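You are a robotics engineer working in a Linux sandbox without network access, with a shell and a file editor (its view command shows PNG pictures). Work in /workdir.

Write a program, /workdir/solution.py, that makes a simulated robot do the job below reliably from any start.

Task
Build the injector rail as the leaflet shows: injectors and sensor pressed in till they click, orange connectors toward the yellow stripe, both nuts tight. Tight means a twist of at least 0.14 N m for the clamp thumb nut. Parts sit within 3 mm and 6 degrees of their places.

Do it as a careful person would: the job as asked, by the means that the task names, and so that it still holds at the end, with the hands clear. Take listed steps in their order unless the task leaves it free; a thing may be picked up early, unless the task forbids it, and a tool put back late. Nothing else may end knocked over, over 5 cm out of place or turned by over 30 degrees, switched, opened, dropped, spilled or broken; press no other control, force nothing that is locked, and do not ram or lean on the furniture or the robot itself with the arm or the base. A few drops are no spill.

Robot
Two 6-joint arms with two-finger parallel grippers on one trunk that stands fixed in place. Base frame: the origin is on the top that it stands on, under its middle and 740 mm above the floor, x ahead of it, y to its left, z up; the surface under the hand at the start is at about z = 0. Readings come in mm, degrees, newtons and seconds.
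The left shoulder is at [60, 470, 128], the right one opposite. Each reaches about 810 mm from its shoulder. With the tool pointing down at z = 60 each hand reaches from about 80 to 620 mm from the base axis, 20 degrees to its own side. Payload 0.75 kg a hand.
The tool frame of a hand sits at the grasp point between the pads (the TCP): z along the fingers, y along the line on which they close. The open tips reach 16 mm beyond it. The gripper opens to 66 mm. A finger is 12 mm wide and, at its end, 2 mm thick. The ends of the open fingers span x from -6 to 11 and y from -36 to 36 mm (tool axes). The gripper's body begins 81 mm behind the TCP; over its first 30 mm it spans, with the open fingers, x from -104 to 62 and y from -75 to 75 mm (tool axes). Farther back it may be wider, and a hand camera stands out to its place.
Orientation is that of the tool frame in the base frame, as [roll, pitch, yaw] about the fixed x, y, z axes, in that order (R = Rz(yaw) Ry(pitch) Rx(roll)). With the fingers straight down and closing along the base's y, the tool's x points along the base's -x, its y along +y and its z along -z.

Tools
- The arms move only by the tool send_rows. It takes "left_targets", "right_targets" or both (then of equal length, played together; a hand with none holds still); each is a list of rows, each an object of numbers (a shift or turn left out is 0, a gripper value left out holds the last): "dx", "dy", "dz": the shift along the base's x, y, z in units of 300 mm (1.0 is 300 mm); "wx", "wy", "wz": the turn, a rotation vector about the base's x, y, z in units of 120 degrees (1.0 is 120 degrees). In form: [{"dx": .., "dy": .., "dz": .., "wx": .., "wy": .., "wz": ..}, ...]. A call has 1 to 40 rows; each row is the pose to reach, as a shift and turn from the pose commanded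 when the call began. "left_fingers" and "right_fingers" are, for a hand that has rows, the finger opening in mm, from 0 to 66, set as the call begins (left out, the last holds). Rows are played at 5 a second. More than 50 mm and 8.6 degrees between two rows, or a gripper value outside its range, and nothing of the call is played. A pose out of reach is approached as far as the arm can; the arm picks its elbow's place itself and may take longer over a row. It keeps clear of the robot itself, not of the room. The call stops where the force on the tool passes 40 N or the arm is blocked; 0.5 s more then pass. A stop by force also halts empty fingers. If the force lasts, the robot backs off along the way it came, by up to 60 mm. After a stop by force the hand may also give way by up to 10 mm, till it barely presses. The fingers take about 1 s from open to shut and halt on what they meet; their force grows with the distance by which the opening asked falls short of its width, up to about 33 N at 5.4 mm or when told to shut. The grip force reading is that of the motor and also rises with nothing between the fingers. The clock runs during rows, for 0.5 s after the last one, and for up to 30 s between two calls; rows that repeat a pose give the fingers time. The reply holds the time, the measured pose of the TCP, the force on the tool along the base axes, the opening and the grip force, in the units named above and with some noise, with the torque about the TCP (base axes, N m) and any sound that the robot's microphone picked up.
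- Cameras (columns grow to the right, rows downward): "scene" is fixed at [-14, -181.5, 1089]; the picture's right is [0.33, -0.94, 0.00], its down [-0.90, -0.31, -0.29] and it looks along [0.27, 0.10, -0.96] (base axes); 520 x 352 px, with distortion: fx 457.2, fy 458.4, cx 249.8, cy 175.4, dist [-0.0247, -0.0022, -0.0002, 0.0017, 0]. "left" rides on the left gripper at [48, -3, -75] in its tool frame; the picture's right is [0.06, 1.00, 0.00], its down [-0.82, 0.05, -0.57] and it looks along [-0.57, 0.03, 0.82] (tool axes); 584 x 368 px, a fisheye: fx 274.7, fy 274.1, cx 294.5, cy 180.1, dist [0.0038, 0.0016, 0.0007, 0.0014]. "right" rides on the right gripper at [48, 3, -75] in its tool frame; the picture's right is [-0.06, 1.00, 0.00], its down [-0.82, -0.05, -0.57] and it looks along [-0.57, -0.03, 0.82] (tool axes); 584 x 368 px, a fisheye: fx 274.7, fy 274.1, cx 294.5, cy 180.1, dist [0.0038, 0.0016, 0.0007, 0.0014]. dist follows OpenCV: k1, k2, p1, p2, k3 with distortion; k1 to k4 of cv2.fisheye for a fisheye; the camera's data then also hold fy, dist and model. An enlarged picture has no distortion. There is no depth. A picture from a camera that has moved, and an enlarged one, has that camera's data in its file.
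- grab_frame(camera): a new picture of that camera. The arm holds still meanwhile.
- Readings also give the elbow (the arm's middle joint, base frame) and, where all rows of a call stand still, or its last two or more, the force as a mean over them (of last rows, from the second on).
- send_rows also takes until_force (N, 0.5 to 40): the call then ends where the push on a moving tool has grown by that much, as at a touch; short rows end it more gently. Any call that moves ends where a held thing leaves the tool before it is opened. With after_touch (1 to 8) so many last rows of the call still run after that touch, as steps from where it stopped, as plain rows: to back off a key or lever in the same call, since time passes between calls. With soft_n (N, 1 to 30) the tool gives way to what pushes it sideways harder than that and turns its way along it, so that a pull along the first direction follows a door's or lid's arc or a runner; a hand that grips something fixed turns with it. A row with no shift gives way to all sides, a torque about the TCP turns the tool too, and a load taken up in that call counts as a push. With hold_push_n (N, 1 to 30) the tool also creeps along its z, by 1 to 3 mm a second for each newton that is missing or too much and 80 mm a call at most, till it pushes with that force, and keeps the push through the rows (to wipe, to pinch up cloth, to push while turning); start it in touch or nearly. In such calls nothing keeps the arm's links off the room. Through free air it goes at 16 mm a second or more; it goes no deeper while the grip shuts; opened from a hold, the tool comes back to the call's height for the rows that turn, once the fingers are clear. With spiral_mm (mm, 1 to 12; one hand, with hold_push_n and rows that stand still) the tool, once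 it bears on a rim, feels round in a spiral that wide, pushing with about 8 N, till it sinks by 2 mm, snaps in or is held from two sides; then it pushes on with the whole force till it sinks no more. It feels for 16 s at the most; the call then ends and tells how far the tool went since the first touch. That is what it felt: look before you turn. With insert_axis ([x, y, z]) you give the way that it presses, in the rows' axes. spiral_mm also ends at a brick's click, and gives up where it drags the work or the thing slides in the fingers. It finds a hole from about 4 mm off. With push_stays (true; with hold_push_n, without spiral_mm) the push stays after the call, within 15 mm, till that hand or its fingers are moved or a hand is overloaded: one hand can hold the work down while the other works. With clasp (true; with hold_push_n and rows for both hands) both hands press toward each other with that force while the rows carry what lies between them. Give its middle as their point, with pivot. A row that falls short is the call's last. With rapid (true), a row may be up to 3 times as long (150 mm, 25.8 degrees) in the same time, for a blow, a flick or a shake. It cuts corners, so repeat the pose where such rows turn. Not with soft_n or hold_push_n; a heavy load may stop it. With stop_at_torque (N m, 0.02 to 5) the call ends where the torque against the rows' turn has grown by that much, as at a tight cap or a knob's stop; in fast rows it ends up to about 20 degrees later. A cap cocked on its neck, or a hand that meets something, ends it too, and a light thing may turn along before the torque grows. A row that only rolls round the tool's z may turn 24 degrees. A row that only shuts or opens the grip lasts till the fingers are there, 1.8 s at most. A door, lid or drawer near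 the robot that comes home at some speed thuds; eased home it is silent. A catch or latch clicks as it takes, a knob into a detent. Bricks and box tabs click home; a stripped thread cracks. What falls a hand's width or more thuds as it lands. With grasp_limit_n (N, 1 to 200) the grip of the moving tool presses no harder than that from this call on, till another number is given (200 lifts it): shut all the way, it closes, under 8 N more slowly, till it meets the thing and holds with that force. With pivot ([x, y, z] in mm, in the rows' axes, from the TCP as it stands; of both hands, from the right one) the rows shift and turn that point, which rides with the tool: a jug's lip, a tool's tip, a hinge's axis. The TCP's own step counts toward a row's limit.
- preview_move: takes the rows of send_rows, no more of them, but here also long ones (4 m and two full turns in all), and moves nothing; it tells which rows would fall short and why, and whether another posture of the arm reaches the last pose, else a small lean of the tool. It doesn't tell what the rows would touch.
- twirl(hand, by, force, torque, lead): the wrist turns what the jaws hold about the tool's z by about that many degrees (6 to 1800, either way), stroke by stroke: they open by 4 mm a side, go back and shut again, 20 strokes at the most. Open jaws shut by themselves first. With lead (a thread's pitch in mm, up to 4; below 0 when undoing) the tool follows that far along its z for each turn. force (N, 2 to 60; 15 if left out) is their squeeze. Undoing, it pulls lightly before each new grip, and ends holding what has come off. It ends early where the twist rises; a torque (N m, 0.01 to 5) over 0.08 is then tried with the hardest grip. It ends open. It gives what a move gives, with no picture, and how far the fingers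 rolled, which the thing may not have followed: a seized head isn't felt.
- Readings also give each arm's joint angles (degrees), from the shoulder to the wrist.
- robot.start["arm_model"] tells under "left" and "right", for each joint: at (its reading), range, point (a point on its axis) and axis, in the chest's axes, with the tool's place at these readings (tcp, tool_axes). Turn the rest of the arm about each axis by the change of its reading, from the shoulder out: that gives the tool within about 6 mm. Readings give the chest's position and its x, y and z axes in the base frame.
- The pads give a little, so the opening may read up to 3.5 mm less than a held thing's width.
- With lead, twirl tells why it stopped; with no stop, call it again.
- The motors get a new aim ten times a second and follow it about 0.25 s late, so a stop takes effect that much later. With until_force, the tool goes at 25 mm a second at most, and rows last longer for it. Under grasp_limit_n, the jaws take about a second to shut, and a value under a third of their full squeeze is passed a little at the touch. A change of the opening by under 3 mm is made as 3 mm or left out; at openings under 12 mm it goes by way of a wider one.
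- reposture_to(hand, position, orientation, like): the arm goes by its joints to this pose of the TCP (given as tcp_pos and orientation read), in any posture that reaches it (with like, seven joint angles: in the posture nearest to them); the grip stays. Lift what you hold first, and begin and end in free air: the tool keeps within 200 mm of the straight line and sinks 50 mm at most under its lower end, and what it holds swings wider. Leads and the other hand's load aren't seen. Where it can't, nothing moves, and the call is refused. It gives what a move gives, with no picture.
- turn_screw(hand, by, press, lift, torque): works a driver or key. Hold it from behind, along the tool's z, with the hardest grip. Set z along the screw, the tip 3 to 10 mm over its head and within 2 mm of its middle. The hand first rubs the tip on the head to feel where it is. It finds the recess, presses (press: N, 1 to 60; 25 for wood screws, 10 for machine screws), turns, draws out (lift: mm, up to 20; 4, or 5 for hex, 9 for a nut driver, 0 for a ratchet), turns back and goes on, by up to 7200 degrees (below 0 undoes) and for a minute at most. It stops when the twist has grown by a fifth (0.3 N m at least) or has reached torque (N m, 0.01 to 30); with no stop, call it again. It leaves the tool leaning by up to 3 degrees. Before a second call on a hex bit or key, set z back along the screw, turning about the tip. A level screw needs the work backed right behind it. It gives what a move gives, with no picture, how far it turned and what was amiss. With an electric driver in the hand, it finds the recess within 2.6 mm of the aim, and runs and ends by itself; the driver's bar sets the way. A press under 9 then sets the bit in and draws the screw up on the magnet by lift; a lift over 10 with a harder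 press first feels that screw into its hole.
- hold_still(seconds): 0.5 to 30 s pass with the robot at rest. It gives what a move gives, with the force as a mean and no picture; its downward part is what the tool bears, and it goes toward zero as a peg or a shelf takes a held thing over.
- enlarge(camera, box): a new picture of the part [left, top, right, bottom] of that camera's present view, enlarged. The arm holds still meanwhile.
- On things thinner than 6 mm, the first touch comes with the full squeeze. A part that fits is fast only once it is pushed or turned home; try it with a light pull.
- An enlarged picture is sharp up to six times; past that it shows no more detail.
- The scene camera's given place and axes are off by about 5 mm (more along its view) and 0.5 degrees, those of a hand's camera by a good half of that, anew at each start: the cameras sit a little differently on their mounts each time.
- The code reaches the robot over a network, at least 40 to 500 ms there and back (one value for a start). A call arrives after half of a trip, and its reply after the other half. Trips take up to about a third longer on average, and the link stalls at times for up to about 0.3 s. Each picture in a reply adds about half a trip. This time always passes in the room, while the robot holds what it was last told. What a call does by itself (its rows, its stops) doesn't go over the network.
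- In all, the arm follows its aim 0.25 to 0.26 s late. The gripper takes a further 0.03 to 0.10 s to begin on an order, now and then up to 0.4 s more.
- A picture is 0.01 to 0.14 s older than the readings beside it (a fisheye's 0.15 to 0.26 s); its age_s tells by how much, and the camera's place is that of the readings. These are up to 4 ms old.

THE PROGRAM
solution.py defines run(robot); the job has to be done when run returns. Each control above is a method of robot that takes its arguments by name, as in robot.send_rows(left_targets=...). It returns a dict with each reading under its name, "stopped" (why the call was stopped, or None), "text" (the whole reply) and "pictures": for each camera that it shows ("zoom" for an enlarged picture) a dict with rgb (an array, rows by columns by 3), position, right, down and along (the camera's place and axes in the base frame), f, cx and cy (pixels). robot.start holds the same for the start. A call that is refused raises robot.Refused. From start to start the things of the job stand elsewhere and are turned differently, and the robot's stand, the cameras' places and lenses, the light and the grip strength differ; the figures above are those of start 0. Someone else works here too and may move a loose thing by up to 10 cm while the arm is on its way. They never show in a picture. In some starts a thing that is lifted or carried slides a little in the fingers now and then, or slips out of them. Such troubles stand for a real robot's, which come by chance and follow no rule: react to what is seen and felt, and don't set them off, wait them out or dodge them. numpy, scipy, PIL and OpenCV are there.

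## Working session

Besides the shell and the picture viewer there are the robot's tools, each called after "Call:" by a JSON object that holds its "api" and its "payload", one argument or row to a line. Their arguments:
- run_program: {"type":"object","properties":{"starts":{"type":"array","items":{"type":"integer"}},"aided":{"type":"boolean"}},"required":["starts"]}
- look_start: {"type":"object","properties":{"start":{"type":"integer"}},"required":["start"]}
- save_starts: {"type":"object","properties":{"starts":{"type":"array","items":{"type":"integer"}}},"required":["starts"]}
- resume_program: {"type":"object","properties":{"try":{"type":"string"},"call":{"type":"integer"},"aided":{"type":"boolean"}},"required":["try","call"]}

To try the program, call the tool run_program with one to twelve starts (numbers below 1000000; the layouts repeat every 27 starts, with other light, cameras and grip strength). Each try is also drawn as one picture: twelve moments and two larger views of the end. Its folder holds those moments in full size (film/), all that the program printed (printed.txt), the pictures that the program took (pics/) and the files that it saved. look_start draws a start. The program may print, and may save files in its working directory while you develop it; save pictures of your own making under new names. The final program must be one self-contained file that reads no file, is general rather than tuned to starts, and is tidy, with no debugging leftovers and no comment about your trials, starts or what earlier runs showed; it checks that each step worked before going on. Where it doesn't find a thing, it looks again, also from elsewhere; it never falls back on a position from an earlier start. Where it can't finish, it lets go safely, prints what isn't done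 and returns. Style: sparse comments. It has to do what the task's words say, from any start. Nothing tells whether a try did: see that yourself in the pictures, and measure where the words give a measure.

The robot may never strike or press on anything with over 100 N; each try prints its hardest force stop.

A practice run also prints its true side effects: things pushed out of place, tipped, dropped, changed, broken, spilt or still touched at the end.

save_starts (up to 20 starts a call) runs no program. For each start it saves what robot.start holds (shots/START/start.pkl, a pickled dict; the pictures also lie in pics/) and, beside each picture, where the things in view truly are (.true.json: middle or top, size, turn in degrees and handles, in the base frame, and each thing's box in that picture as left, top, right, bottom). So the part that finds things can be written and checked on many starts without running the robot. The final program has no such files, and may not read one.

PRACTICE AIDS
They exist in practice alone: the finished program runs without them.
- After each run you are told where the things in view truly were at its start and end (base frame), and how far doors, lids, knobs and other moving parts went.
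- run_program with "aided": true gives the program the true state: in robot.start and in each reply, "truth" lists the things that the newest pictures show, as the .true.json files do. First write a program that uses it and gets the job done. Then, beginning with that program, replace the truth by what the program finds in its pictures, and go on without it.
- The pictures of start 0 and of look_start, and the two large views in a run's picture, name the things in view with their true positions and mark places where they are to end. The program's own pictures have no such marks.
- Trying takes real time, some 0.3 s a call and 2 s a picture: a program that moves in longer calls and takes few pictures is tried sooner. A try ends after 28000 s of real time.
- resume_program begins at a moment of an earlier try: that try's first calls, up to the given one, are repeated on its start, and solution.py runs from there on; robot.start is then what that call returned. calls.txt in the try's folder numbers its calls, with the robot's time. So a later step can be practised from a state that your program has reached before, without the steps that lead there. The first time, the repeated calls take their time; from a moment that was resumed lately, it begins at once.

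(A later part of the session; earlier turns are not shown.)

```bash
cd /workdir; cat src/d_room.py src/e_detect.py src/e_zcalib.py src/f_move.py
```

```text
# ---------------------------------------------------------------- what stands in the way

SHAPES['long block'] = [box((-100, 100), (-35, 35), (0, 32), 'wood')]
SHAPES['square block'] = [box((-30, 30), (-30, 30), (0, 20), 'wood')]
SHAPES['leaflet'] = [Solid([(x, y, z) for x in (-215, 215) for y, z in ((-6, 0), (134, 275), (197, 0))])]
SHAPES['pole'] = [rod(48, 0, 50), Solid(np.vstack([ring(32, 40), ring(60, 700, -150)]))]
SHAPES['foot'] = [rod(108, 0, 22), rod(62, 0, 170)]
SHAPES['wall'] = [box((0, 100), (-1000, 1000), (0, 900))]


def lattice(xs, ys, zs, gap):
    axes = [np.linspace(a, b, int(abs(b - a) / gap) + 2) for a, b in (xs, ys, zs)]
    P = np.array(list(itertools.product(*axes)))
    return P[((P == P.min(0)) | (P == P.max(0))).any(1)]


def cloud(shape, gap=5):
    """Points on the edges and faces of a shape."""
    out = []
    for s in shape:
        if s.planes is not None and len(s.points) == 8:
            out.append(lattice(*zip(s.points.min(0), s.points.max(0)), gap))
        elif s.planes is not None:
            low, high = s.points[:40:4], s.points[-40::4]
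            out += [s.points[::4]] + [low + (high - low) * t for t in np.linspace(0, 1, int((high - low)[0, 2] / gap) + 2)]
    return np.vstack(out)


PALM = (-30, 30), (-76, 76), (-112, -74)
HAND_BODY = np.vstack([lattice(*PALM, 12), lattice((30, 63), (-10, 10), (-95, -66), 10),
                       lattice((-105, -40), (-23, 23), (-140, -80), 14), lattice((-35, 35), (-35, 35), (-230, -112), 20)])
FINGER = np.array([(np.interp(-z, (-16, 20, 48, 74), np.array((-1.7, -16.4, -28, -22)) * (1 - a) + np.array((8.3, 16.9, 27, 22)) * a),
                    np.interp(-z, (-16, 20, 48, 74), np.array((0, 4, 6, 6)) * (1 - b) + np.array((2, 14, 24, 25)) * b), z)
                   for z in np.arange(16, -75, -4.5) for a in np.linspace(0, 1, 3 if z > 0 else 7) for b in (0, 1)])


def hand_points(opening):
    one = FINGER + Y * opening / 2
    return np.vstack([one, one * (1, -1, 1), HAND_BODY])


class Thing:
    def __init__(self, kind, T):
        self.kind, self.T, self.shape = kind, T, SHAPES[kind]
        self.seat = None  # its pose on the rail, once it has been stood there
        self.clicked = False
        corners = np.vstack([s.points for s in self.shape])
        self.centre = (corners.min(0) + corners.max(0)) / 2
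        self.radius = norm(corners - self.centre, axis=1).max()

    @cached_property
    def cloud(self):
        return cloud(self.shape)

    @property
    def middle(self):
        return apply(self.T, self.centre)

    def bottom(self, T):
        return apply(T, self.cloud)[:, 2].min()

    def distance(self, points, limit=30.):
        points = points[norm(points - self.middle, axis=1) < self.radius + limit]
        if len(points):
            points = apply(inv(self.T), points)
            for s in self.shape:
                if s.planes is not None:
                    limit = min(limit, (points @ s.planes[:, :3].T + s.planes[:, 3]).max(1).min())
        return limit


def clearance(points, things, limit=30.):
    return min([limit] + [t.distance(points, limit) for t in things])


# ---------------------------------------------------------------- spotting things by their colours

# Redness and yellowness, against the table's, at a colour's paler and deeper end; tolerance; least brightness.
TINTS = {'red': ((.45, -.08), (1.2, -.1), .16, -1.5), 'orange': ((.33, .35), (.6, .85), .12, -1.2), 'yellow': ((.07, .55), (.1, 1.2), .12, -.8),
         'brass': ((.08, .29), (.2, .7), .07, -1), 'wood': ((.1, .14), (.13, .2), .05, -.7), 'green': ((-.28, .12), (-.9, .45), .15, -1.5),
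         'blue': ((-.25, -.4), (-.55, -.9), .15, -1.2), 'steel': ((-.06, -.12), (-.1, -.24), .05, -.6), 'white': ((-.03, -.09), (-.06, -.14), .05, -.1)}


def patch(xs, ys, z):
    return np.array(list(itertools.product(xs, ys, [z])), float)


def border(x0, x1, y0, y1, z, out):
    """Points round a rectangle, that far outside it: as many at its ends as along its sides."""
    xs, ys = np.linspace(x0, x1, 7)[1:-1], np.linspace(y0, y1, 7)[1:-1]
    return np.vstack([patch(xs, (y0 - out, y1 + out), z), patch((x0 - out, x1 + out), ys, z)])


def lying(radius, roll=0):
    return shift(0, 0, radius) @ spin(Y * 90) @ spin(Z * roll)


FACE = spin(X * 63.2)
# For each kind: where it shows which colour, or does not; the first colour is the one to go by.
LOOKS = {
    'leaflet': [('white', apply(FACE, border(-210, 210, 0, 297, 0, -9))), ('not white', apply(FACE, border(-210, 210, 0, 297, 0, 14))),
                ('not white', patch(range(-200, 201, 50), [-8], 0)), ('white', apply(FACE, patch(range(-200, 201, 50), [8], 0)))],
    'rail': [('red', border(-108, 146, -17, 17, 32, -4)), ('not red', border(-108, 146, -17, 17, 20, 12)), ('yellow', patch(range(-72, 73, 18), [-32], 4))],
    'long block': [('wood', border(-100, 100, -35, 35, 30, -4)), ('not wood', border(-100, 100, -35, 35, 24, 7))],
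    'square block': [('wood', border(-30, 30, -30, 30, 18, -4)), ('not wood', border(-30, 30, -30, 30, 14, 7))],
    'bar': [('steel', border(-106, 106, -11, 11, 8, -3)), ('not steel', border(-106, 106, -11, 11, 6, 5)), ('not steel', patch(PORTS, [0], 8))],
    'injector': [('orange', patch((-3, 3), (16, 21), 48)), ('black', np.vstack([ring(8, z, n=6) for z in (44, 56)])),
                 ('brass', np.vstack([ring(1.5, z, n=2) for z in (67, 74)])), ('not black', ring(18, 50, n=6))],
    'sensor': [('blue', np.vstack([ring(5, z, n=4) for z in (25, 33)])), ('brass', np.vstack([ring(2, 5, n=3), ring(4, 14, n=3)])), ('black', ring(2, 43, n=3))],
    'nut': [('brass', ring(7.5, 13, n=8)), ('not brass', ring(17, 10, n=10)), ('not black', ring(17, 10, n=10))],
    'seal': [('green', ring(6.5, 7, n=8)), ('not green', ring(15, 5, n=8))],
}
RESTS = {'injector': [lying(11, -10), lying(11, 190), shift(0, 0, 3)], 'sensor': [lying(10.4)], 'seal': [np.eye(4)], 'nut': [np.eye(4)]}
TUMBLED = {'seal': [lying(9)], 'nut': [lying(11), shift(0, 0, 16) @ spin(X * 180)]}
TABLE = np.stack(np.meshgrid(np.arange(-60., 720, 4), np.arange(-680., 681, 4), [0.], indexing='ij'), -1)[:, :, 0]


class View:
    """A wide picture as maps of colours; fingers, arms and the leaflet are left out."""

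    def __init__(self, picture, leaflets=()):
        self.picture, self.eye = picture, inv(picture.pose)
        r, g, b = np.log(cv2.GaussianBlur(picture.rgb.astype('f4'), (0, 0), .6) + 8).transpose(2, 0, 1)
        tone = np.dstack([r - g, g - b, (r + g + b) / 3])
        self.clear = np.pad(np.ones(np.array(r.shape) - 2, 'f4'), 1)
        for leaflet in leaflets:
            corners = leaflet.shape[0].points
            edges = np.vstack([np.linspace(p, q, 9) for p, q in itertools.combinations(corners, 2)])
            c = apply(self.eye @ leaflet.T, edges)
            if (c[:, 2] > 0).any():
                outer = cv2.convexHull(picture.project(c[c[:, 2] > 0]).astype('i4'))
                cv2.fillConvexPoly(self.clear, outer, 0)
        at, weight = self.pixels(TABLE[25:120:2, 40:-40:2].reshape(-1, 3))
        table = tone[at][weight > 0] if (weight > 0).sum() > 30 else tone.reshape(-1, 3)
        tone -= np.median(table[table[:, 2] > np.percentile(table[:, 2], 85) - .5], 0)
        self.maps = {'black': (-(tone[..., 2] + .5) / .3).clip(0, 1)}
        for colour, (pale, deep, tolerance, darkest) in TINTS.items():
            d, span = tone[..., :2] - pale, np.subtract(deep, pale)
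            d -= (d @ span / (span @ span)).clip(0, 1)[..., None] * span
            self.maps[colour] = np.exp(-(d ** 2).sum(2) / tolerance ** 2) * ((tone[..., 2] - darkest) / .2).clip(0, 1)
        for colour in ('steel', 'white'):
            self.maps[colour][picture.rgb.min(2) > 238] = 1
        self.maps.update({'not ' + colour: 1 - m for colour, m in self.maps.items()})
        bulk = cv2.morphologyEx((self.maps['black'] > .3).astype('u1'), cv2.MORPH_OPEN, np.ones((25, 25)))
        for _ in range(12):
            bulk = cv2.dilate(bulk, np.ones((5, 5))) & (self.maps['black'] > .1)
        self.clear *= 1 - cv2.dilate(bulk, np.ones((3, 3)))

    def pixels(self, points):
        """Where points show, and how well: near and steep is best."""
        c = apply(self.eye, points)
        u = (self.picture.project(c) + .5).clip(0, np.array(self.clear.shape[::-1]) - 1).astype(int)
        at = u[:, 1], u[:, 0]
        return at, self.clear[at] * (c[:, 2] > 10) * (400 * self.picture.pose[2, 3] / (c * c).sum(1)) ** 6


def shown(views, colour, points):
    """The share of those points (along the last axis but one) in sight that show a colour."""
    total, weight = 0, 1e-12
    for view in views:
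        at, w = view.pixels(points.reshape(-1, 3))
        total, weight = total + w * view.maps[colour][at], weight + w
    share, seen = (total / weight).reshape(points.shape[:-1]), (weight > 1e-9).reshape(points.shape[:-1])
    return share.mean(-1) / (.8 * seen.mean(-1) + .2)


def ground(points, things):
    """The height of the flat tops under these points."""
    top = np.zeros(points.shape[:-1])
    for thing in things:
        p = apply(inv(thing.T), points)
        for s in thing.shape:
            low, high = s.points.min(0), s.points.max(0)
            if len(s.points) == 8 and high[0] - low[0] > 50:
                top = np.maximum(top, ((p > low) & (p < high))[..., :2].all(-1) * (high[2] + thing.T[2, 3]))
    return top


def spot(kind, views, supports=(), near=None):
    """Where the views show things of a kind, on the table or on the supports: (score, pose), best first."""
    chance, found = np.random.default_rng(0), []
    level = ground(TABLE, supports)
    for rest in RESTS.get(kind, [np.eye(4)]):
        key = apply(rest, LOOKS[kind][0][1].mean(0))
        rest = shift(-key[0], -key[1], 0) @ rest
        probes = [(colour, apply(rest, points)) for colour, points in LOOKS[kind]]
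        radius = max(norm(points[:, :2], axis=1).max() for _, points in probes)
        size = np.ptp(probes[0][1][:, :2], axis=0).prod() / 16
        mask = (shown(views, probes[0][0], (TABLE + Z * (level + key[2])[..., None])[:, :, None]) > .35).astype('u1')
        count, labels = cv2.connectedComponents(cv2.dilate(mask, np.ones((3, 3))))

        def judge(H):
            c, s = np.cos(H[:, 3:]), np.sin(H[:, 3:])
            shares = [shown(views, colour, H[:, None, :3] + np.dstack([c * p[:, 0] - s * p[:, 1], s * p[:, 0] + c * p[:, 1], 0 * c + p[:, 2]]))
                      for colour, p in probes]
            return np.sqrt(shares[0] * np.prod(np.array(shares[1:]) + .03, 0) ** (1 / (len(shares) - 1)))

        for label in range(1, count):
            if mask[labels == label].sum() < max(2, size / 5):
                continue
            cells = np.c_[TABLE[labels == label][:, :2], level[labels == label]]
            n = int(radius * 30)
            H = np.c_[cells[chance.integers(len(cells), size=n)], chance.uniform(0, 2 * np.pi, n)]
            if near is not None:
                H = np.r_[apply(near, key * (1, 1, 0)), np.radians(heading(near[:3, 0]))] + chance.normal(0, (12, 12, 0, .03), (500, 4))
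            for sigma in np.array([6, 4, 2.5, 1.5, 1]) * max(.5, radius / 70):
                H = np.repeat(H[np.argsort(-judge(H))[:12]], 20, 0)
                H[np.arange(240) % 20 > 0] += chance.normal(0, sigma * np.array([1, 1, 0, 1 / radius]), (228, 4))
            scores = judge(H)
            x, y, z, yaw = H[scores.argmax()]
            found.append((scores.max(), shift(x, y, z) @ spin(Z * np.degrees(yaw)) @ rest))
    return sorted(found, key=lambda f: -f[0])


# ---------------------------------------------------------------- calibration


class Calibration:
    """A Kalman filter over both arms' errors and the rail's place (x, y, z, turn)."""

    def __init__(self, arms, rail):
        self.arms, self.rail = arms, rail
        spread = [1.2, .6, .6, 3, 2.5, 3, 2, 2, 1.5, 2.5, 2.5, 3.5, .3, .3, .3]
        self.x, self.P = np.zeros(34), np.diag(np.r_[spread, spread, 1, 1, 1, 1]) ** 2
        self.place_rail(rail.T)

    def place_rail(self, T, spread=(12, 12, .3, 2)):
        self.x[30:] = T[0, 3], T[1, 3], 0, heading(T[:3, 0])
        self.P[30:], self.P[:, 30:] = 0, 0
        self.P[30:, 30:] = np.diag(spread) ** 2
        self.publish()

    def publish(self):
        self.arms[0].error, self.arms[1].error = self.x[:15], self.x[15:30]
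        self.rail.T = pose(turn(Z * self.x[33]), self.x[30:33])

    def linearised(self, arm, picture, T, centre, own_fingers=False):
        """How far T, as seen in the picture, is from what the state foretells, and how that changes with the state."""
        seen, first = inv(picture.pose) @ T, 15 * self.arms.index(arm)

        def miss(x):
            tool = arm.tool_at(picture.q, x[first:first + 15])
            foretold = tool if own_fingers else pose(turn(Z * x[33]), x[30:33])
            return difference(tool @ arm.mount(x[first:first + 15]) @ seen, foretold, centre)

        now = miss(self.x)
        return now, np.array([(miss(self.x + .01 * e) - now) * 100 for e in np.eye(34)]).T

    def update(self, arm, picture, fit, own_fingers=False):
        miss, J = self.linearised(arm, picture, fit.T, fit.centre, own_fingers)
        noise = 4 * inv(fit.info + 1e-4 * np.eye(6)) + np.diag([.25, .25, .3, .12, .12, .12]) ** 2
        S = J @ self.P @ J.T + noise
        if miss @ inv(S) @ miss > 60:
            return False
        K = self.P @ J.T @ inv(S)
        self.x, self.P = self.x - K @ miss, self.P - K @ J @ self.P
        self.publish()
        return True

    def follow(self, arm, picture, fit, play=1.):
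        """Learns from a sight of the rail, which may have slid a little, or else have been moved."""
        self.P[30:, 30:] += np.diag([.7, .7, 0, .3]) ** 2 * play
        if not self.update(arm, picture, fit):
            log('  RAIL MOVED') #dev
            self.place_rail(fit.T)
            self.update(arm, picture, fit)


# ---------------------------------------------------------------- moving about


class Mover:
    """Keeps the arms clear of the things."""

    def __init__(self, robot):
        self.robot = robot
        self.arms = [Arm(robot, 'left'), Arm(robot, 'right')]
        self.things = [Thing('pole', np.eye(4))] + [Thing('foot', shift(60, y, 0)) for y in (470, -470)]
        self.things += [Thing('wall', shift(780, 0, 0)), Thing('wall', spin(Z * 90))]
        self.place_wall()

    def place_wall(self):
        """The bench stands in a corner; the wall on the left is taken to be just past the arm's foot, or past the outermost thing."""
        y = self.arms[0].wall = max([590] + [thing.middle[1] + 190 for thing in self.of(*PLACES)])
        self.of('wall')[1].T[1, 3] = y

    def of(self, *kinds):
        return [t for t in self.things if t.kind in kinds]

    def others(self, *but):
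        return [t for t in self.things if t not in but]

    def room(self, arm, q, floor=30., enough=25.):
        """The least gap between the arm, with what it holds, and the things or a floor."""
        elbow, wrist, _ = skeleton(q + arm.error[:6])
        tool = arm.tool_at(q)
        points = hand_points(arm.opening)
        if arm.held:
            points = np.vstack([points, apply(arm.hold, arm.held.cloud)])
        points = apply(tool, points)
        things = self.others(arm.held)
        gap = min(clearance(points, things, enough), points[:, 2].min() - floor + enough, arm.elbow_room(q))
        forearm = apply(arm.base, np.linspace(elbow, wrist, 12))
        return min(gap, clearance(forearm, [t for t in things if t.kind != 'foot'], enough + 40) - 40)

    def raised(self, arm, q, height):
        """Postures that lift the tool to a height, giving way where the arm is too short or too near the wall."""
        out, T = [q], arm.tool_at(q)
        while T[2, 3] < height - 1:
            T = arm.within_reach(shift(0, 0, min(15, height - T[2, 3])) @ T)
            for _ in range(12):
                if arm.reaches(T):
                    break
                inward = unit((arm.base[:3, 3] - T[:3, 3]) * (1, 1, 0))
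                if arm.solve(T)[2] < LOWEST[2]:
                    T = shift(*3 * inward) @ T
                elif arm.elbow_room(arm.solve(T)) <= 22:
                    T = shift(*-3 * inward) @ T
                else:
                    T = nudge(T, np.r_[0, 0, 0, np.cross(Z, inward) * (1.5 if arm.solve(T)[4] > HIGHEST[4] else -1.5)])
            if not arm.reaches(T) or np.abs(arm.solve(T) - out[-1]).max() > 25:
                break
            out.append(arm.solve(T))
        return out

    def free(self, arm, a, b, gap):
        return all(self.room(arm, q) >= gap for q in [a] + arm.steps(a, b, 20)[::-1])

    def route(self, arm, goal):
        """The legs of a way to a posture: up, across and down."""
        low = min(arm.tool[2, 3], arm.tool_at(goal)[2, 3])
        chance = np.random.default_rng(0)
        for gap, detours in ((24, 0), (14, 0), (14, 25), (5, 25)):
            for height in low + np.array([0, 25, 50, 85, 130, 190]):
                up, down = self.raised(arm, arm.q, height), self.raised(arm, goal, height)[::-1]
                if min(self.room(arm, up[-1]), self.room(arm, down[0])) < gap:
                    continue
                if min(self.room(arm, q, 0) - min(3, self.room(arm, ends, 0) - 1) for leg, ends in ((up, arm.q), (down, goal)) for q in leg) < 0:
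                    continue
                if self.free(arm, up[-1], down[0], gap):
                    return up[1:], down[:1], down[1:]
                for _ in range(detours):
                    via = ((up[-1] + down[0]) / 2 + chance.normal(0, (15, 25, 25, 15, 20, 50)) - (0, 20, 0, 0, 0, 0)).clip(LOWEST, HIGHEST)
                    if self.free(arm, via, up[-1], gap) and self.free(arm, via, down[0], gap):
                        return up[1:], [via, down[0]], down[1:]
        raise Trouble('no clear way for the %s arm' % arm.side)

    def go(self, arm, T):
        T = arm.within_reach(T)
        if not arm.reaches(T, -1):
            raise Trouble('out of reach')
        for other in self.arms:
            if other is not arm and not other.parked:
                self.park(other)
        self.travel(arm, T)
        arm.parked = False

    def park(self, arm):
        self.travel(arm, pose(downward(), (270, 470 * arm.sign, 260)))
        arm.parked = True

    def travel(self, arm, T):
        arm.felt = 0.
        arm.arrive([q for leg in self.route(arm, arm.solve(T)) for q in leg + leg[-1:]])
```

```bash
cd /workdir; cat src/h_find.py
```

```text
# ---------------------------------------------------------------- finding and measuring

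KINDS = ('long block', 'square block', 'bar', 'injector', 'sensor', 'nut', 'seal')
STATIONS = [(290, 110), (120, 170), (260, 400), (440, 370), (450, 130), (70, 10), (330, 560), (130, 320), (560, 250), (200, 250), (340, -30)]


def resting(kind, T, give=1):
    """The spread of a thing's pose where it rests; with more give, it may be propped up."""
    if kind == 'bar':
        return spread_along(T, (6, 6, .4 * give, .3, .5 * give, 6))
    if kind in RESTS and abs(T[2, 2]) < .7:
        return spread_along(turn(Z * heading(T[:3, 2])), (6, 6, .3 * give, 4 if kind == 'injector' else .1, .6 * give, 6))
    return spread_along(np.eye(3), (6, 6, .4 * give, .5 * give, .5 * give, .1 if kind in ('seal', 'nut', 'sensor') else 6))


def levelled(thing, T):
    """The nearest pose in which a thing stands straight or lies flat."""
    axis = T[:3, 2]
    S = nudge(T, np.r_[0, 0, 0, angles(swing(axis, axis * (Z if abs(axis[2]) > .7 else X + Y)))], thing.centre)
    return shift(0, 0, thing.bottom(T) - thing.bottom(S)) @ S


def tumbles(thing, T, level, arm):
    """The other ways in which a seal or a nut may rest where it is."""
    homeward = heading(arm.base[:3, 3] - T[:3, 3])
    ways = [spin(Z * (homeward + yaw)) @ TUMBLED[thing.kind][0] for yaw in range(-75, 90 if thing.kind == 'seal' else 270, 30)]
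    ways += RESTS[thing.kind] + TUMBLED[thing.kind][1:]
    return [shift(*(apply(T, thing.centre) - apply(S, thing.centre))[:2], level) @ S for S in ways if between(S[:3, 2], T[:3, 2]) > 10]


class Finder(Planner):
    def __init__(self, robot):
        super().__init__(robot)
        self.rail, self.cal, self.surveyed = None, None, False
        self.fitted = {}  # the parts' seats on the rail, by kind and place

    def vacant(self, kind):
        return [x for x in PLACES[kind] if (kind, x) not in self.fitted]

    def lacking(self, kind):
        return len(self.of(kind)) < (len(self.vacant(kind)) if kind in PLACES else 1)

    def state(self, arm, tag, T=None, point=(0, 0, 0)): #dev
        log(f'  t{arm.reply["time_s"]:.0f}', tag, '' if T is None else difference(arm.tool, T, point), 'F', arm.force, 'open', arm.opening, arm.reply[arm.side + '_finger_force'], says(arm)) #dev

    def show(self, arm, tag, shape, picture, fit, guess): #dev
        n = dump(tag, picture, [(shape, fit.T)], [(fingers(arm.opening), arm.tool)]) #dev
        log(f'  #{n}', tag, '%.2f' % fit.score, fit.count, difference(fit.T, guess, fit.centre), *['%s %.1f' % kv for kv in getattr(fit, 'shares', {}).items()]) #dev

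    def screens(self, arm, thing):
        out = [(fingers(arm.opening), arm.tool)]
        if arm.held not in (None, thing):
            out.append((arm.held.shape, arm.tool @ arm.hold))
        if thing is not self.rail:
            out.append((self.rail.shape, self.rail.T))
        return out

    def overlook(self, arm, point, distance=400, lowest=300):
        """Takes the camera to where it looks down on a point, clear of the fingers; false if it cannot."""
        options = []
        for yaw, pitch, roll in itertools.product(range(0, 360, 20), range(-25, 66, 10), (0, -20, 20)):
            T = arm.view(point, distance, downward(yaw, pitch, roll), 15)
            T = shift(0, 0, max(0, lowest - T[2, 3])) @ T
            slant = between(apply(T, arm.mount()[:3, 3]) - point, Z)
            options.append((self.strain(arm, T) + (slant / 15) ** 2 + norm(arm.solve(T) - arm.q) / 90, T))
        for cost, T in sorted(options, key=lambda o: o[0])[:40]:
            if cost < np.inf and self.room(arm, arm.solve(T)) >= 25:
                self.go(arm, T)
                if not arm.held and arm.opening < 60:
                    arm.grip(66, rows=3)
                return True
        return False

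    def nearest_arm(self, point):
        return min(self.arms, key=lambda arm: norm(arm.base[:3, 3] - point) + 60 * arm.parked)

    def tour(self, near=None):
        """Takes the hands over the table, first round a point if one is given, and yields the arm at each stop."""
        stops = [] if near is None else [(self.nearest_arm(near), near * (1, 1, 0) + d) for d in np.vstack([0 * Z, ring(110, 0, n=3)])]
        for stations in (STATIONS[:5], STATIONS[5:]):
            stops += [(arm, np.array([x, y * arm.sign, 0.])) for arm in sorted(self.arms, key=lambda a: a.parked) for x, y in stations]
        for arm, point in stops:
            if self.overlook(arm, point):
                yield arm

    def scene(self):
        return Picture(self.robot.grab_frame(camera='scene')['pictures']['scene'])

    def get_bearings(self):
        """Finds the leaflet and the rail, calibrates the arms on the rail, and then finds the rest."""
        for arm in self.arms:
            self.park(arm)
        for picture in itertools.chain([self.scene()], (arm.look() for arm in self.tour())):
            for kind in ('leaflet', 'rail'):
                found = [] if self.of(kind) else spot(kind, [View(picture, self.of('leaflet'))])
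                log(kind, [('%.2f' % s, T[:2, 3], heading(T[:3, 0])) for s, T in found[:2]], dump('start', picture)) #dev
                if found and found[0][0] > .82:
                    self.things.append(Thing(kind, found[0][1]))
            if self.of('leaflet') and self.of('rail'):
                break
        if not self.of('rail'):
            raise Trouble('the rail is not to be seen')
        self.rail = self.of('rail')[0]
        self.cal = Calibration(self.arms, self.rail)
        for arm in self.arms:
            self.calibrate(arm)
        pictures = []
        for arm in self.tour():
            pictures.append(self.scan(arm, KINDS))
            if len(pictures) >= 10 and not any(map(self.lacking, KINDS)):
                break
        for leaflet in self.of('leaflet'):
            found = spot('leaflet', [View(picture) for picture in pictures], near=leaflet.T)
            log('leaflet', [('%.2f' % s, T[:2, 3], heading(T[:3, 0])) for s, T in found[:2]]) #dev
            if found and found[0][0] > .85:
                leaflet.T = found[0][1]
        self.place_wall()
        self.surveyed = True

    def calibrate(self, arm):
        """Finds the arm's errors from the sight of its fingertips, and of the rail from several sides."""
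        picture = arm.look(apply(arm.tool, (0, 0, 5)), 110)
        T = arm.tool
        for reach in (8, 1.5):
            fit = Fit(fingers(arm.opening, True), T, picture, reach=reach, spread=(4, 4, 4, .3, .3, .3))
            T = fit.T
        if fit.score > .4:
            self.cal.update(arm, picture, fit, True)
        log(arm.side, 'fingers', fit.score, arm.error[9:]) #dev
        known = False
        for yaw, pitch, roll, distance in ((0, 15, 0, 330), (0, -15, 0, 230), (70, 10, -20, 250), (140, 25, 0, 230), (-70, 10, 20, 250), (-140, 25, 0, 230)):
            point = apply(self.rail.T, (15, 0, 20))
            outward = (point - arm.base[:3, 3]) * (1, 1, 0)
            for back in range(0, 300, 20):
                T = shift(*-back * unit(outward)) @ arm.view(point, distance, downward(heading(outward) + yaw, pitch, roll))
                T[2, 3] = max(T[2, 3], 135)
                if arm.reaches(T, 4) and self.room(arm, arm.solve(T)) >= 25:
                    self.go(arm, T)
                    known = (known and self.fix_rail(arm, self.rail.T, 0)) or self.spot_rail(arm)
                    break
        log(arm.error, self.cal.x[30:]) #dev

    def fix_rail(self, arm, guess, play=1.):
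        """Fits the whole rail near a guess and learns from it; false if it is not there."""
        picture = arm.look(apply(guess, (15, 0, 30)), 340)

        def fitted(T):
            for reach in (16, 2.5):
                fit = Fit(self.rail.shape, T, picture, self.screens(arm, self.rail), reach, (15, 15, 15, 4, 4, 4), slack=.5)
                T = fit.T
            return fit

        fit = fitted(guess)
        # The ports repeat, so a fit may be one port off.
        for step in (-40, 40):
            while .3 < fit.score < .93 and (other := fitted(fit.T @ shift(step, 0, 0))).score > fit.score + .03:
                log('  ALIAS', fit.score, other.score) #dev
                fit = other
        self.show(arm, 'whole rail', self.rail.shape, picture, fit, self.rail.T) #dev
        if fit.score > .55:
            self.cal.follow(arm, picture, fit, play)
        return fit.score > .55

    def spot_rail(self, arm):
        found = spot('rail', [View(arm.look(), self.of('leaflet'))])
        return any(self.fix_rail(arm, T) for score, T in found[:2] if score > .45)

    def find_rail(self):
        """Looks for the rail anew, and gives the arm that sees it."""
        for arm in self.tour(self.rail.middle):
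            if self.fix_rail(arm, self.rail.T, 9) or self.spot_rail(arm):
                for thing in self.things:
                    if thing.seat is not None:
                        thing.T = self.rail.T @ thing.seat
                return arm
        raise Trouble('the rail is not to be seen')

    def sight_rail(self, arm, point, learn=False, guess=None, spread=(2, 2, 1.2, .4, .4, .6), size=200):
        """The rail as this arm's camera sees it round one of its points; where too little of it shows, as it was last known."""
        guess = self.rail.T if guess is None else guess
        picture = arm.look(apply(guess, point), size)
        for reach in (4, 9):
            fit = Fit(self.rail.shape, guess, picture, self.screens(arm, self.rail), reach, spread, point, .5)
            self.show(arm, 'rail', self.rail.shape, picture, fit, guess) #dev
            if fit.score > .55:
                break
        else:
            if fit.count > 70 and fit.score < .4:
                raise Trouble('the rail is not where it was')
            fit.T, fit.spread = guess, spread
        if learn and fit.score > .6:
            self.cal.follow(arm, picture, fit)
            fit.T = arm.tool @ arm.mount() @ inv(picture.pose) @ fit.T
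        return fit

    def identify(self, arm, thing, guesses, reach):
        """The best fit of a resting thing, from guesses, in a close picture; it may turn out to have tumbled or to be propped up."""
        kind, middle, level = thing.kind, apply(guesses[0], thing.centre), thing.bottom(guesses[0])
        picture = arm.look(middle, 2 * thing.radius + 2 * reach + 24)
        screens, sight = self.screens(arm, thing), picture.pose[:3, 3] - middle
        close = norm(sight) < 220

        def best_of(poses, reach, give=1):
            slack = .8 if kind == 'nut' and not close else .25
            return max((Fit(thing.shape, T, picture, screens, reach, resting(kind, T, give), slack=slack) for T in poses), key=lambda f: f.score)

        best = best_of([levelled(thing, T) for T in guesses], reach)
        if kind in TUMBLED and .15 < best.score < .85:
            # From straight above, a nut looks the same either way up.
            other = best_of([T for T in tumbles(thing, best.T, level, arm) if T[2, 2] * best.T[2, 2] > -.5 or between(sight, Z) > 18], 6)
            log('     plain %.2f tumbled %.2f' % (best.score, other.score), other.T[:3, 2]) #dev
            best = other if other.score > best.score + .05 else best
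        if kind in GRIPS:
            for tilts, enough in (([0 * Z], .55 if kind == 'seal' else .9), (ring(14, 0, n=4), {'seal': .65, 'bar': 0}.get(kind, .8) * (best.score > .3))):
                if best.score < enough:
                    tilted = [nudge(best.T, np.r_[0, 0, norm(a) / 5, a], thing.centre) for a in tilts]
                    propped = best_of(tilted + guesses[:1], min(reach, 6), 12)
                    log('     flat %.2f propped %.2f' % (best.score, propped.score), difference(propped.T, best.T, thing.centre)) #dev
                    best = propped if propped.score > best.score + .1 else best
            # Size tells depth poorly: what seems sunk into its support is nearer along the line of sight.
            top = ground(apply(best.T, thing.centre), self.of('rail', 'long block', 'square block', 'bar'))
            best.T = shift(*sight / sight[2] * max(0, top * (level > top - 4) - 2 * close - thing.bottom(best.T))) @ best.T
        self.show(arm, thing.kind, thing.shape, picture, best, guesses[0]) #dev
        return best

    def scan(self, arm, kinds):
        """Adds the things that this camera sees well and that are not known yet; gives its wide picture."""
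        picture = arm.look()
        dump('wide', picture) #dev
        view, eye = View(picture, self.of('leaflet')), picture.pose[:3, 3]
        for kind in filter(self.lacking, kinds):
            small = kind in RESTS
            found = spot(kind, [view], self.of('rail', 'long block', 'square block', 'bar') * small)
            guesses = [(T, apply(T, LOOKS[kind][0][1].mean(0))) for score, T in found if score > (.55 if small else .8)]
            while guesses and self.lacking(kind):
                first = guesses[0][1]
                same = [between(key - eye, first - eye) < 2 for _, key in guesses]
                group = [T for (T, key), alike in zip(guesses, same) if alike and not self.covered(key, eye, kind)]
                guesses = [g for g, alike in zip(guesses, same) if not alike]
                if group and between(eye - first, Z) < 38:
                    thing = Thing(kind, group[0])
                    fit = self.identify(arm, thing, group, 6)
                    # The rail's own edges can pass for a good share of a part's.
                    if fit.score > (.84 if kind in ('nut', 'bar') and self.rail.distance(apply(fit.T, thing.cloud)) < 3 else .6):
                        thing.T = fit.T
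                        self.things.append(thing)
                        log('FOUND', kind, thing.middle, thing.T[:3, 2]) #dev
        return picture

    def covered(self, point, eye, kind):
        """Whether what shows at a point is a thing that is known already."""
        return any(hidden(apply(inv(t.T), [point]), apply(inv(t.T), eye), t.shape, 9 if t.kind == kind else 2)[0] for t in self.things)

    def search(self, kind, near=None):
        """Looks till one more thing of a kind is found."""
        known = len(self.of(kind))
        for count, arm in enumerate(self.tour(near)):
            self.scan(arm, [kind])
            if len(self.of(kind)) > known or (known and count >= 3):
                return
        raise Trouble('no %s is to be seen' % kind)

    def check_hold(self, arm):
        """Measures how the thing sits in the fingers, between whose pads it can only slide and swivel."""
        thing, shape = arm.held, arm.held.shape
        if not arm.gripping:
            raise Trouble('the %s is not in the fingers' % thing.kind)
        if thing.kind == 'seal':
            squash = inv(arm.hold) @ np.diag([1, min(1, (arm.opening + 1) / 18), 1, 1]) @ arm.hold
            shape = [Solid(apply(squash, s.points), s.colour) for s in shape]
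        T, grasp = arm.tool @ arm.hold, apply(inv(arm.hold), BITE)
        picture, screens = arm.look(apply(T, thing.centre), 2 * thing.radius + 30), self.screens(arm, thing)
        fit = Fit(shape, T, picture, screens, 3, spread_along(arm.tool, (1, .3, .5, .15, .15, .2)), grasp)
        swivels = [nudge(fit.T, np.r_[0, 0, 0, arm.tool[:3, 1] * a], grasp) for a in ((0, -12, 12) if fit.score < .65 else (0,))]
        loose = spread_along(arm.tool, (2, .3, .7, .15, 6, .2) if thing.kind == 'seal' and fit.score > .6 else (4, .3, 4, .15, 6, .2))
        slid = max((Fit(shape, S, picture, screens, 8, loose, grasp) for S in swivels), key=lambda f: f.score)
        log('     firm %.2f slid %.2f' % (fit.score, slid.score), difference(inv(arm.tool) @ slid.T, arm.hold, grasp)) #dev
        fit = slid if slid.score > fit.score + .08 else fit
        self.show(arm, 'hold', shape, picture, fit, T) #dev
        if fit.score < .4:
            raise Trouble('the %s sits badly in the fingers' % thing.kind)
        arm.hold = inv(arm.tool) @ fit.T
        if thing.kind == 'injector' and between(arm.hold[:3, 2], (inv(arm.taken_at) @ thing.T)[:3, 2]) > 7:
            raise Trouble('the injector has swivelled in the fingers')
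```

```bash
cd /workdir; sed -n 1,330p src/i_job.py
```

```text
# ---------------------------------------------------------------- handling the parts

# Heights on the rail: fast in place, standing there loosely, and about to enter.
SEAT = {'seal': 29.5, 'injector': 13.5, 'sensor': 21.5, 'bar': SHOULDER, 'nut': SHOULDER + 8}
LOOSE = dict(SEAT, injector=15.5, sensor=23.5, nut=STUD_TOP - 2)
ENTRY = {'seal': RAIL_TOP, 'injector': 40.5, 'sensor': RAIL_TOP, 'bar': STUD_TOP, 'nut': STUD_TOP}
PECKS = ((0, 0), (1.2, 0), (-1.2, 0), (0, 1.2), (0, -1.2))


def cocked(seat):
    """A seal's seat, and the ways in which it may hang askew there."""
    return [seat] + [nudge(seat, np.r_[0, 0, 2, a], (0, 0, 5.5)) for tilt in (22, 45) for a in ring(tilt, 0, n=6)]


def sits(seat):
    return between(seat[:3, 2], Z) < 12 and min(norm(apply(seat, (0, 0, 5.5)) - (x, 0, SEAT['seal'] + 5.5)) for x in PORTS) < 3


class Handler(Finder):
    def __init__(self, robot):
        super().__init__(robot)
        self.last_seen = {}
        self.shaken = 0  # mishaps since the last step that worked

    def lose(self, thing, place=None):
        self.things.remove(thing)
        self.last_seen[thing.kind] = thing.middle if place is None else place

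    def confirm(self, arm, thing, G, reach):
        """Measures a thing that lies before the fingers; false if it is gone, or if the grasp G no longer suits it."""
        planned = thing.T
        if thing.seat is not None:
            thing.seat, rail = self.examine(arm, thing, [thing.seat], (1.2, 1.2, .8, 8, 8, .1), first=True)
            thing.T = rail @ thing.seat
        elif (fit := self.identify(arm, thing, [planned], reach)).score > .48:
            thing.T = fit.T
        else:
            log('  GONE') #dev
            self.lose(thing)
            return False
        change, T = difference(thing.T, planned, thing.centre), thing.T @ G
        for other in self.of(*KINDS):
            if other is not thing and other.seat is None and other.distance(thing.middle[None], 70) < 70:
                other.T = shift(*change[:2], 0) @ other.T
        if not (norm(change[:3]) < 12 and norm(change[3:]) < 10 and arm.reaches(T, -1) and self.crowding(T, GRIPS[thing.kind][2], thing, True) < np.inf): log('  replan', change) #dev
        return norm(change[:3]) < 12 and norm(change[3:]) < 10 and arm.reaches(T, -1) and self.crowding(T, GRIPS[thing.kind][2], thing, True) < np.inf

    def feel_table(self, arm, thing, G):
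        """Corrects the arm's height by touching the table with the open fingers, where they are to go near it."""
        points, flat = hand_points(arm.opening), shift(0, 0, -thing.bottom(thing.T)) @ thing.T
        hand = apply(flat @ G, points)
        gap = hand[:, 2].min()
        if 1 < gap < 9 and thing.bottom(thing.T) < 7 and clearance(np.vstack([hand - gap * Z, apply(flat, thing.cloud)]), self.others(thing), 3) > 1:
            level = arm.touch(points)
            log('  LEVEL', arm.side, thing.kind, level, 'seen %.1f' % thing.bottom(thing.T), thing.middle) #dev
            if level is not None and abs(level) < 9:
                arm.felt, thing.T = arm.felt - level, flat
            arm.line(thing.T @ G, 5)

    def pick(self, arm, thing, G):
        """Takes a thing by the grasp G; false if it did not lie as planned."""
        width, shut, force = GRIPS[thing.kind][2:]
        arm.grip(width)
        self.go(arm, shift(0, 0, 25) @ thing.T @ G)
        if not self.confirm(arm, thing, G, 12):
            return False
        arm.line(shift(0, 0, 15) @ thing.T @ G)
        arm.line(thing.T @ G, 5)
        self.feel_table(arm, thing, G)
        if not self.confirm(arm, thing, G, 7):
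            return False
        T = thing.T @ G
        arm.settle(T, across=1, along=.8)
        self.state(arm, 'at', T) #dev
        if norm(difference(T, arm.tool)[:3]) > 4:
            raise Trouble('the hand does not get to the ' + thing.kind)
        arm.grip(shut, force, 6)
        self.state(arm, 'gripped', T) #dev
        arm.held, arm.hold, arm.taken_at, thing.seat = thing, inv(arm.tool) @ thing.T, T, None
        bite, axis = apply(G, BITE), arm.hold[:3, 2]
        arm.hold = nudge(arm.hold, np.r_[0, -apply(arm.hold, bite)[1], 0, angles(swing(axis, axis * (1, 0, 1)))], bite)
        arm.line(shift(0, 0, 25) @ T)
        self.check_hold(arm)
        return True

    def let_go(self, arm, away=25 * Z):
        thing = arm.held
        thing.T = arm.tool @ arm.hold
        arm.push(0)
        arm.held = None
        arm.grip(GRIPS[thing.kind][2] - 3, rows=3)
        arm.line(shift(*away) @ arm.tool)

    def lay_down(self, arm, T):
        """Sets the held thing down with the tool near T, as low as both can go."""
        points = np.vstack([apply(arm.hold, arm.held.cloud), hand_points(arm.opening)])
        T = shift(0, 0, 2 - min(0, apply(T, points)[:, 2].min())) @ T
        self.go(arm, shift(0, 0, 20) @ T)
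        arm.settle(T, across=5, along=2, tilt=2)
        arm.touch(points)
        self.state(arm, 'laid', T) #dev
        self.let_go(arm)

    def choose(self, kind, targets):
        """Which thing to take next, one astray on the rail first, and how: (thing, plan, whether that is only a first leg)."""
        if kind in self.last_seen or not self.of(kind):
            self.search(kind, self.last_seen.pop(kind, None))
        plans = [(self.carry(thing, thing.T, targets, fine=True), thing) for thing in self.of(kind)]
        for plan, thing in sorted(plans, key=lambda p: (self.rail.distance(p[1].cloud) > 6, p[0][0] if p[0] else np.inf)):
            relay = self.relay(thing, targets, plan[0] - 3 if plan else np.inf)
            if relay or plan:
                return thing, relay or plan, bool(relay)
        for thing in self.of(kind):
            self.lose(thing)
        raise Trouble('there is no way to carry the ' + kind)

    def fetch(self, kind, step=15):
        """Takes a thing so that it can go to a vacant place, by way of the table if need be; gives the arm, the thing and its pose there."""
        height = ENTRY[kind]
        for _ in range(10):
            strays = [thing for thing in self.of(*PLACES) if thing.kind != kind or len(self.of(kind)) > 1]
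            x = max(self.vacant(kind), key=lambda x: clearance(apply(self.rail.T, [(x, 0, height)]), strays, 20))
            thing, (cost, arm, G, target), relay = self.choose(kind, self.rail.T @ np.array(turned(shift(x, 0, height), step)))
            log('plan', thing.kind, 'relay' if relay else 'direct', arm.side, '%.1f' % cost, thing.middle, arm.solve(thing.T @ G), (thing.T @ G)[:3, 2], '->', target[:3, 3], arm.solve(target @ G), (target @ G)[:3, 2]) #dev
            seat = inv(self.rail.T) @ target
            self.tried.append(thing.T @ G)
            if self.pick(arm, thing, G):
                self.tried.append(target @ G)
                if not relay:
                    return arm, thing, seat
                self.lay_down(arm, target @ inv(arm.hold))
                thing.T = target
        raise Trouble('could not get hold of the ' + kind)

    def bring(self, arm, place):
        """Carries the held thing to a place on the rail, making sure of the rail from above, and measures it in the fingers."""
        if norm(difference(self.rail.T @ place @ inv(arm.hold), arm.tool)) > 45:
            above = arm.solve(arm.within_reach(self.rail.T @ place @ inv(arm.hold)))
            self.go(arm, arm.tool_at(self.raised(arm, above, arm.tool_at(above)[2, 3] + max(10, 105 - place[2, 3]))[-1]))
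            self.sight_rail(arm, place[:3, 3] * (1, 1, 0) + RAIL_TOP * Z, learn=True, size=300)
        T = self.rail.T @ place @ inv(arm.hold)
        arm.line(T) if norm(difference(T, arm.tool)) < 45 else self.go(arm, T)
        self.check_hold(arm)

    def poise(self, arm, rail, entry, lift):
        """The tool pose from which a dip by lift, or more with a stretched arm, takes the held thing to its entry pose on the rail."""
        T = rail @ entry @ inv(arm.hold)
        if not arm.reaches(T, -1):
            raise Trouble('out of reach')
        q = arm.solve(T)
        return arm.tool_at(arm.dipped(q, -lift - max(0, 60 - q[2]) / 5, arm.hold[:3, 3]))

    def align(self, arm, entry, lift, across):
        """Poises the held thing before its entry pose, as the camera sees it and the rail."""
        self.bring(arm, shift(0, 0, 14) @ entry)
        tip = arm.hold[:3, 3]
        for looks in range(6):
            rail = self.sight_rail(arm, entry[:3, 3], learn=looks == 0).T
            T = self.poise(arm, rail, entry, lift)
            self.state(arm, 'align', T, tip) #dev
            if arm.settle(T, tip, 1.3 * across, 1.3, 1.3, tries=0):
                break
            arm.settle(T, tip, across, 1, 1)
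        return rail

    def lower(self, arm, rail, goal):
        """Dips the held thing to a height on the rail, or till it bears on something; gives what is left to go."""
        def left():
            return (inv(rail) @ arm.tool @ arm.hold)[2, 3] - goal

        arm.dip(left(), arm.hold[:3, 3])
        for more in (0, 1, 2):
            self.state(arm, 'lower %.1f' % left()) #dev
            if left() < 1 or (more and arm.force[2] > 3):
                break
            arm.dip(left() + 1 + more, arm.hold[:3, 3], relax=False)
        return left()

    def measure(self, arm, thing, guesses, rail, spread, reach=3., least=.45):
        """The pose of a thing that stands on the rail."""
        picture = arm.look(apply(guesses[0], thing.centre), 2 * thing.radius + 30)
        screens = [(fingers(arm.opening), arm.tool), (self.rail.shape, rail)]
        fit = max((Fit(thing.shape, T, picture, screens, reach, spread, slack=.35) for T in guesses), key=lambda f: f.score)
        self.show(arm, 'set ' + thing.kind, thing.shape, picture, fit, guesses[0]) #dev
        if fit.score < least:
            raise Missing('the %s is not where it was put' % thing.kind)
        return fit.T

    def examine(self, arm, thing, guesses, spread, reach=3., first=False):
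        """Measures a thing from guesses in the rail's frame; gives its pose there, and the rail's. One missed at first sight is lost."""
        rail = self.sight_rail(arm, guesses[0][:3, 3], learn=first).T
        try:
            return inv(rail) @ self.measure(arm, thing, rail @ np.array(guesses), rail, spread, reach), rail
        except Missing:
            if first:
                self.lose(thing)
            raise

    def put(self, thing, seat):
        thing.seat, thing.T = seat, self.rail.T @ seat

    def standing(self, kind):
        """The thing of a kind that has been stood on the rail but is not fast yet, if there is one."""
        return next((thing for thing in self.of(kind) if thing.seat is not None), None)

    def review(self, arm):
        """Looks whether a lost part has ended up in one of its places."""
        for kind, x in [(kind, x) for kind in self.last_seen for x in self.vacant(kind)]:
            if kind in self.last_seen:
                thing, rail = Thing(kind, np.eye(4)), self.rail.T
                seat = shift(x, 0, LOOSE[kind])
                seats = np.array({'seal': cocked, 'injector': partial(turned, step=30)}.get(kind, lambda seat: [seat])(seat))
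                with suppress(Missing):
                    found = inv(rail) @ self.measure(arm, thing, rail @ seats, rail, (1, 1, 1, 2, 2, 9 if kind == 'injector' else .1), 2, .65)
                    self.put(thing, seat @ spin(Z * heading(found[:3, 0]) * (kind == 'injector')))
                    self.things.append(thing)
                    del self.last_seen[kind]
                    log('ADOPTED', kind, x) #dev

    def check_seals(self, arm):
        """Looks at the seals that no injector covers yet; one that is in doubt has to be seen to again."""
        for x in self.vacant('injector'):
            if clearance(apply(self.rail.T, [(x, 0, 40)]), self.of('injector')) > 10:
                thing = Thing('seal', np.eye(4))
                self.put(thing, self.fitted.pop(('seal', x)))
                self.things.append(thing)
                self.reshape()
                with suppress(Missing):
                    self.measure(arm, thing, [thing.T], self.rail.T, (1, 1, .5, 1, 1, .1), 2, .72)
                    self.mount(thing, thing.seat)

    def mount(self, thing, seat):
        self.things.remove(thing)
        self.fitted[thing.kind, round(seat[0, 3])] = seat
        self.reshape()

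    def reshape(self):
        """Makes the fitted parts a part of the rail's shape, less the holes that they cover."""
        shape = SHAPES['rail']
        for (kind, x), seat in self.fitted.items():
            shape = [s for s in shape if s.planes is not None or abs(s.points[:, 0].mean() - x) > 1]
            shape += [Solid(apply(seat, s.points), s.colour) for s in SHAPES[kind]]
        self.rail.shape = shape

    def sweep(self, arm, q, opening, thing):
        """The angles between which the last joint can turn, from posture q, without the hand meeting anything."""
        def free(angle):
            points = apply(arm.tool_at(q + ROLL_JOINT * (angle - q[5])), hand_points(opening))
            return clearance(points[points[:, 2] > 110], self.others(thing), 10) > 8

        low, high = q[5], q[5]
        while low > LOWEST[5] + 5 and free(max(low - 10, LOWEST[5] + 5)):
            low = max(low - 10, LOWEST[5] + 5)
        while high < HIGHEST[5] - 5 and free(min(high + 10, HIGHEST[5] - 5)):
            high = min(high + 10, HIGHEST[5] - 5)
        return low, high

    def overhand(self, thing, poses, height, opening):
        """Takes a hand over a thing, coaxial, so that it can turn it through these poses; gives the arm and the grasp."""
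        best = np.inf, None, None
        for arm, azimuth in itertools.product(self.arms, range(0, 360, 10)):
            G = pose(downward(azimuth), Z * (height + 16))
            tools = np.array(poses) @ G
            cost = self.strain(arm, tools, True).max() + arm.parked + 2.5 * (thing.kind == 'injector') * (1 - G[1, 0])
            if cost < best[0]:
                cost += max(self.crowding(T, opening, thing) for T in tools)
            if cost < best[0] and len(poses) > 1:
                low, high = self.sweep(arm, arm.solve(tools[0]), opening, thing)
                cost += 0 if low <= arm.solve(tools[1])[5] <= high else 20
            if cost < best[0]:
                best = cost, arm, G
        _, arm, G = best
        if not arm:
            raise Trouble('cannot reach over the ' + thing.kind)
        arm.grip(opening)
        self.go(arm, shift(0, 0, 28) @ poses[0] @ G)
        return arm, G

    def lodged(self, arm):
        """Whether the held thing has already entered one of its places."""
        x, y, z = (inv(self.rail.T) @ arm.tool @ arm.hold)[:3, 3]
        return z < ENTRY[arm.held.kind] - 3 and any(np.hypot(x - place, y) < 3.5 for place in self.vacant(arm.held.kind))

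    def recover(self):
        """Frees the hands after a mishap; what they still hold stays in its place or goes back to where it was taken."""
        for arm in self.arms:
            thing, place = arm.held, arm.tool[:3, 3]
            if thing:
                with suppress(Trouble):
                    arm.grip(*GRIPS[thing.kind][3:], 6)
                    if arm.gripping:
                        self.let_go(arm) if self.lodged(arm) else self.lay_down(arm, arm.taken_at)
                        place = thing.middle
                self.lose(thing, place)
                arm.held = None
            if not arm.parked:
                arm.grip(min(66, max(arm.opening + 8, 24)), rows=3)
                arm.arrive(self.raised(arm, arm.q, 130))


# ---------------------------------------------------------------- the job


class Job(Handler):
    def put_seal(self):
        thing = next((thing for thing in self.of('seal') if thing.seat is not None and sits(thing.seat)), None)
        if thing:
            arm, _ = self.overhand(thing, [thing.T], 13, 26)
        else:
            arm, thing, seat = self.fetch('seal')
            rail = self.align(arm, shift(0, 0, -1) @ seat, 3.5, .45)
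            self.lower(arm, rail, SEAT['seal'])
            self.state(arm, 'down', rail @ seat @ inv(arm.hold), arm.hold[:3, 3]) #dev
            self.let_go(arm)
            self.put(thing, shift(0, 0, SEAT['seal'] - RAIL_TOP) @ seat)
        seat = shift(min(PORTS, key=lambda x: abs(x - thing.seat[0, 3])), 0, SEAT['seal'])
        for again in (False, True):
            found, _ = self.examine(arm, thing, cocked(seat), (1.5, 1.5, 1.2, 10, 10, .1), 2.5, first=True)
            self.put(thing, found)
            log('SEAL', difference(found, seat, thing.centre), tr(arm, 'seal', thing.middle)) #dev
            if again or not 6 < between(found[:3, 2], Z) < 38:
                break
            arm = self.pat(thing, seat)
        if not sits(found):
            raise Trouble('the seal does not sit in its port')
        self.mount(thing, seat)

    def pat(self, thing, seat):
        """Presses a seal that hangs askew down flat with the fingertips; gives the arm."""
        arm, G = self.overhand(thing, [self.rail.T @ seat], 9.5, 13)
```

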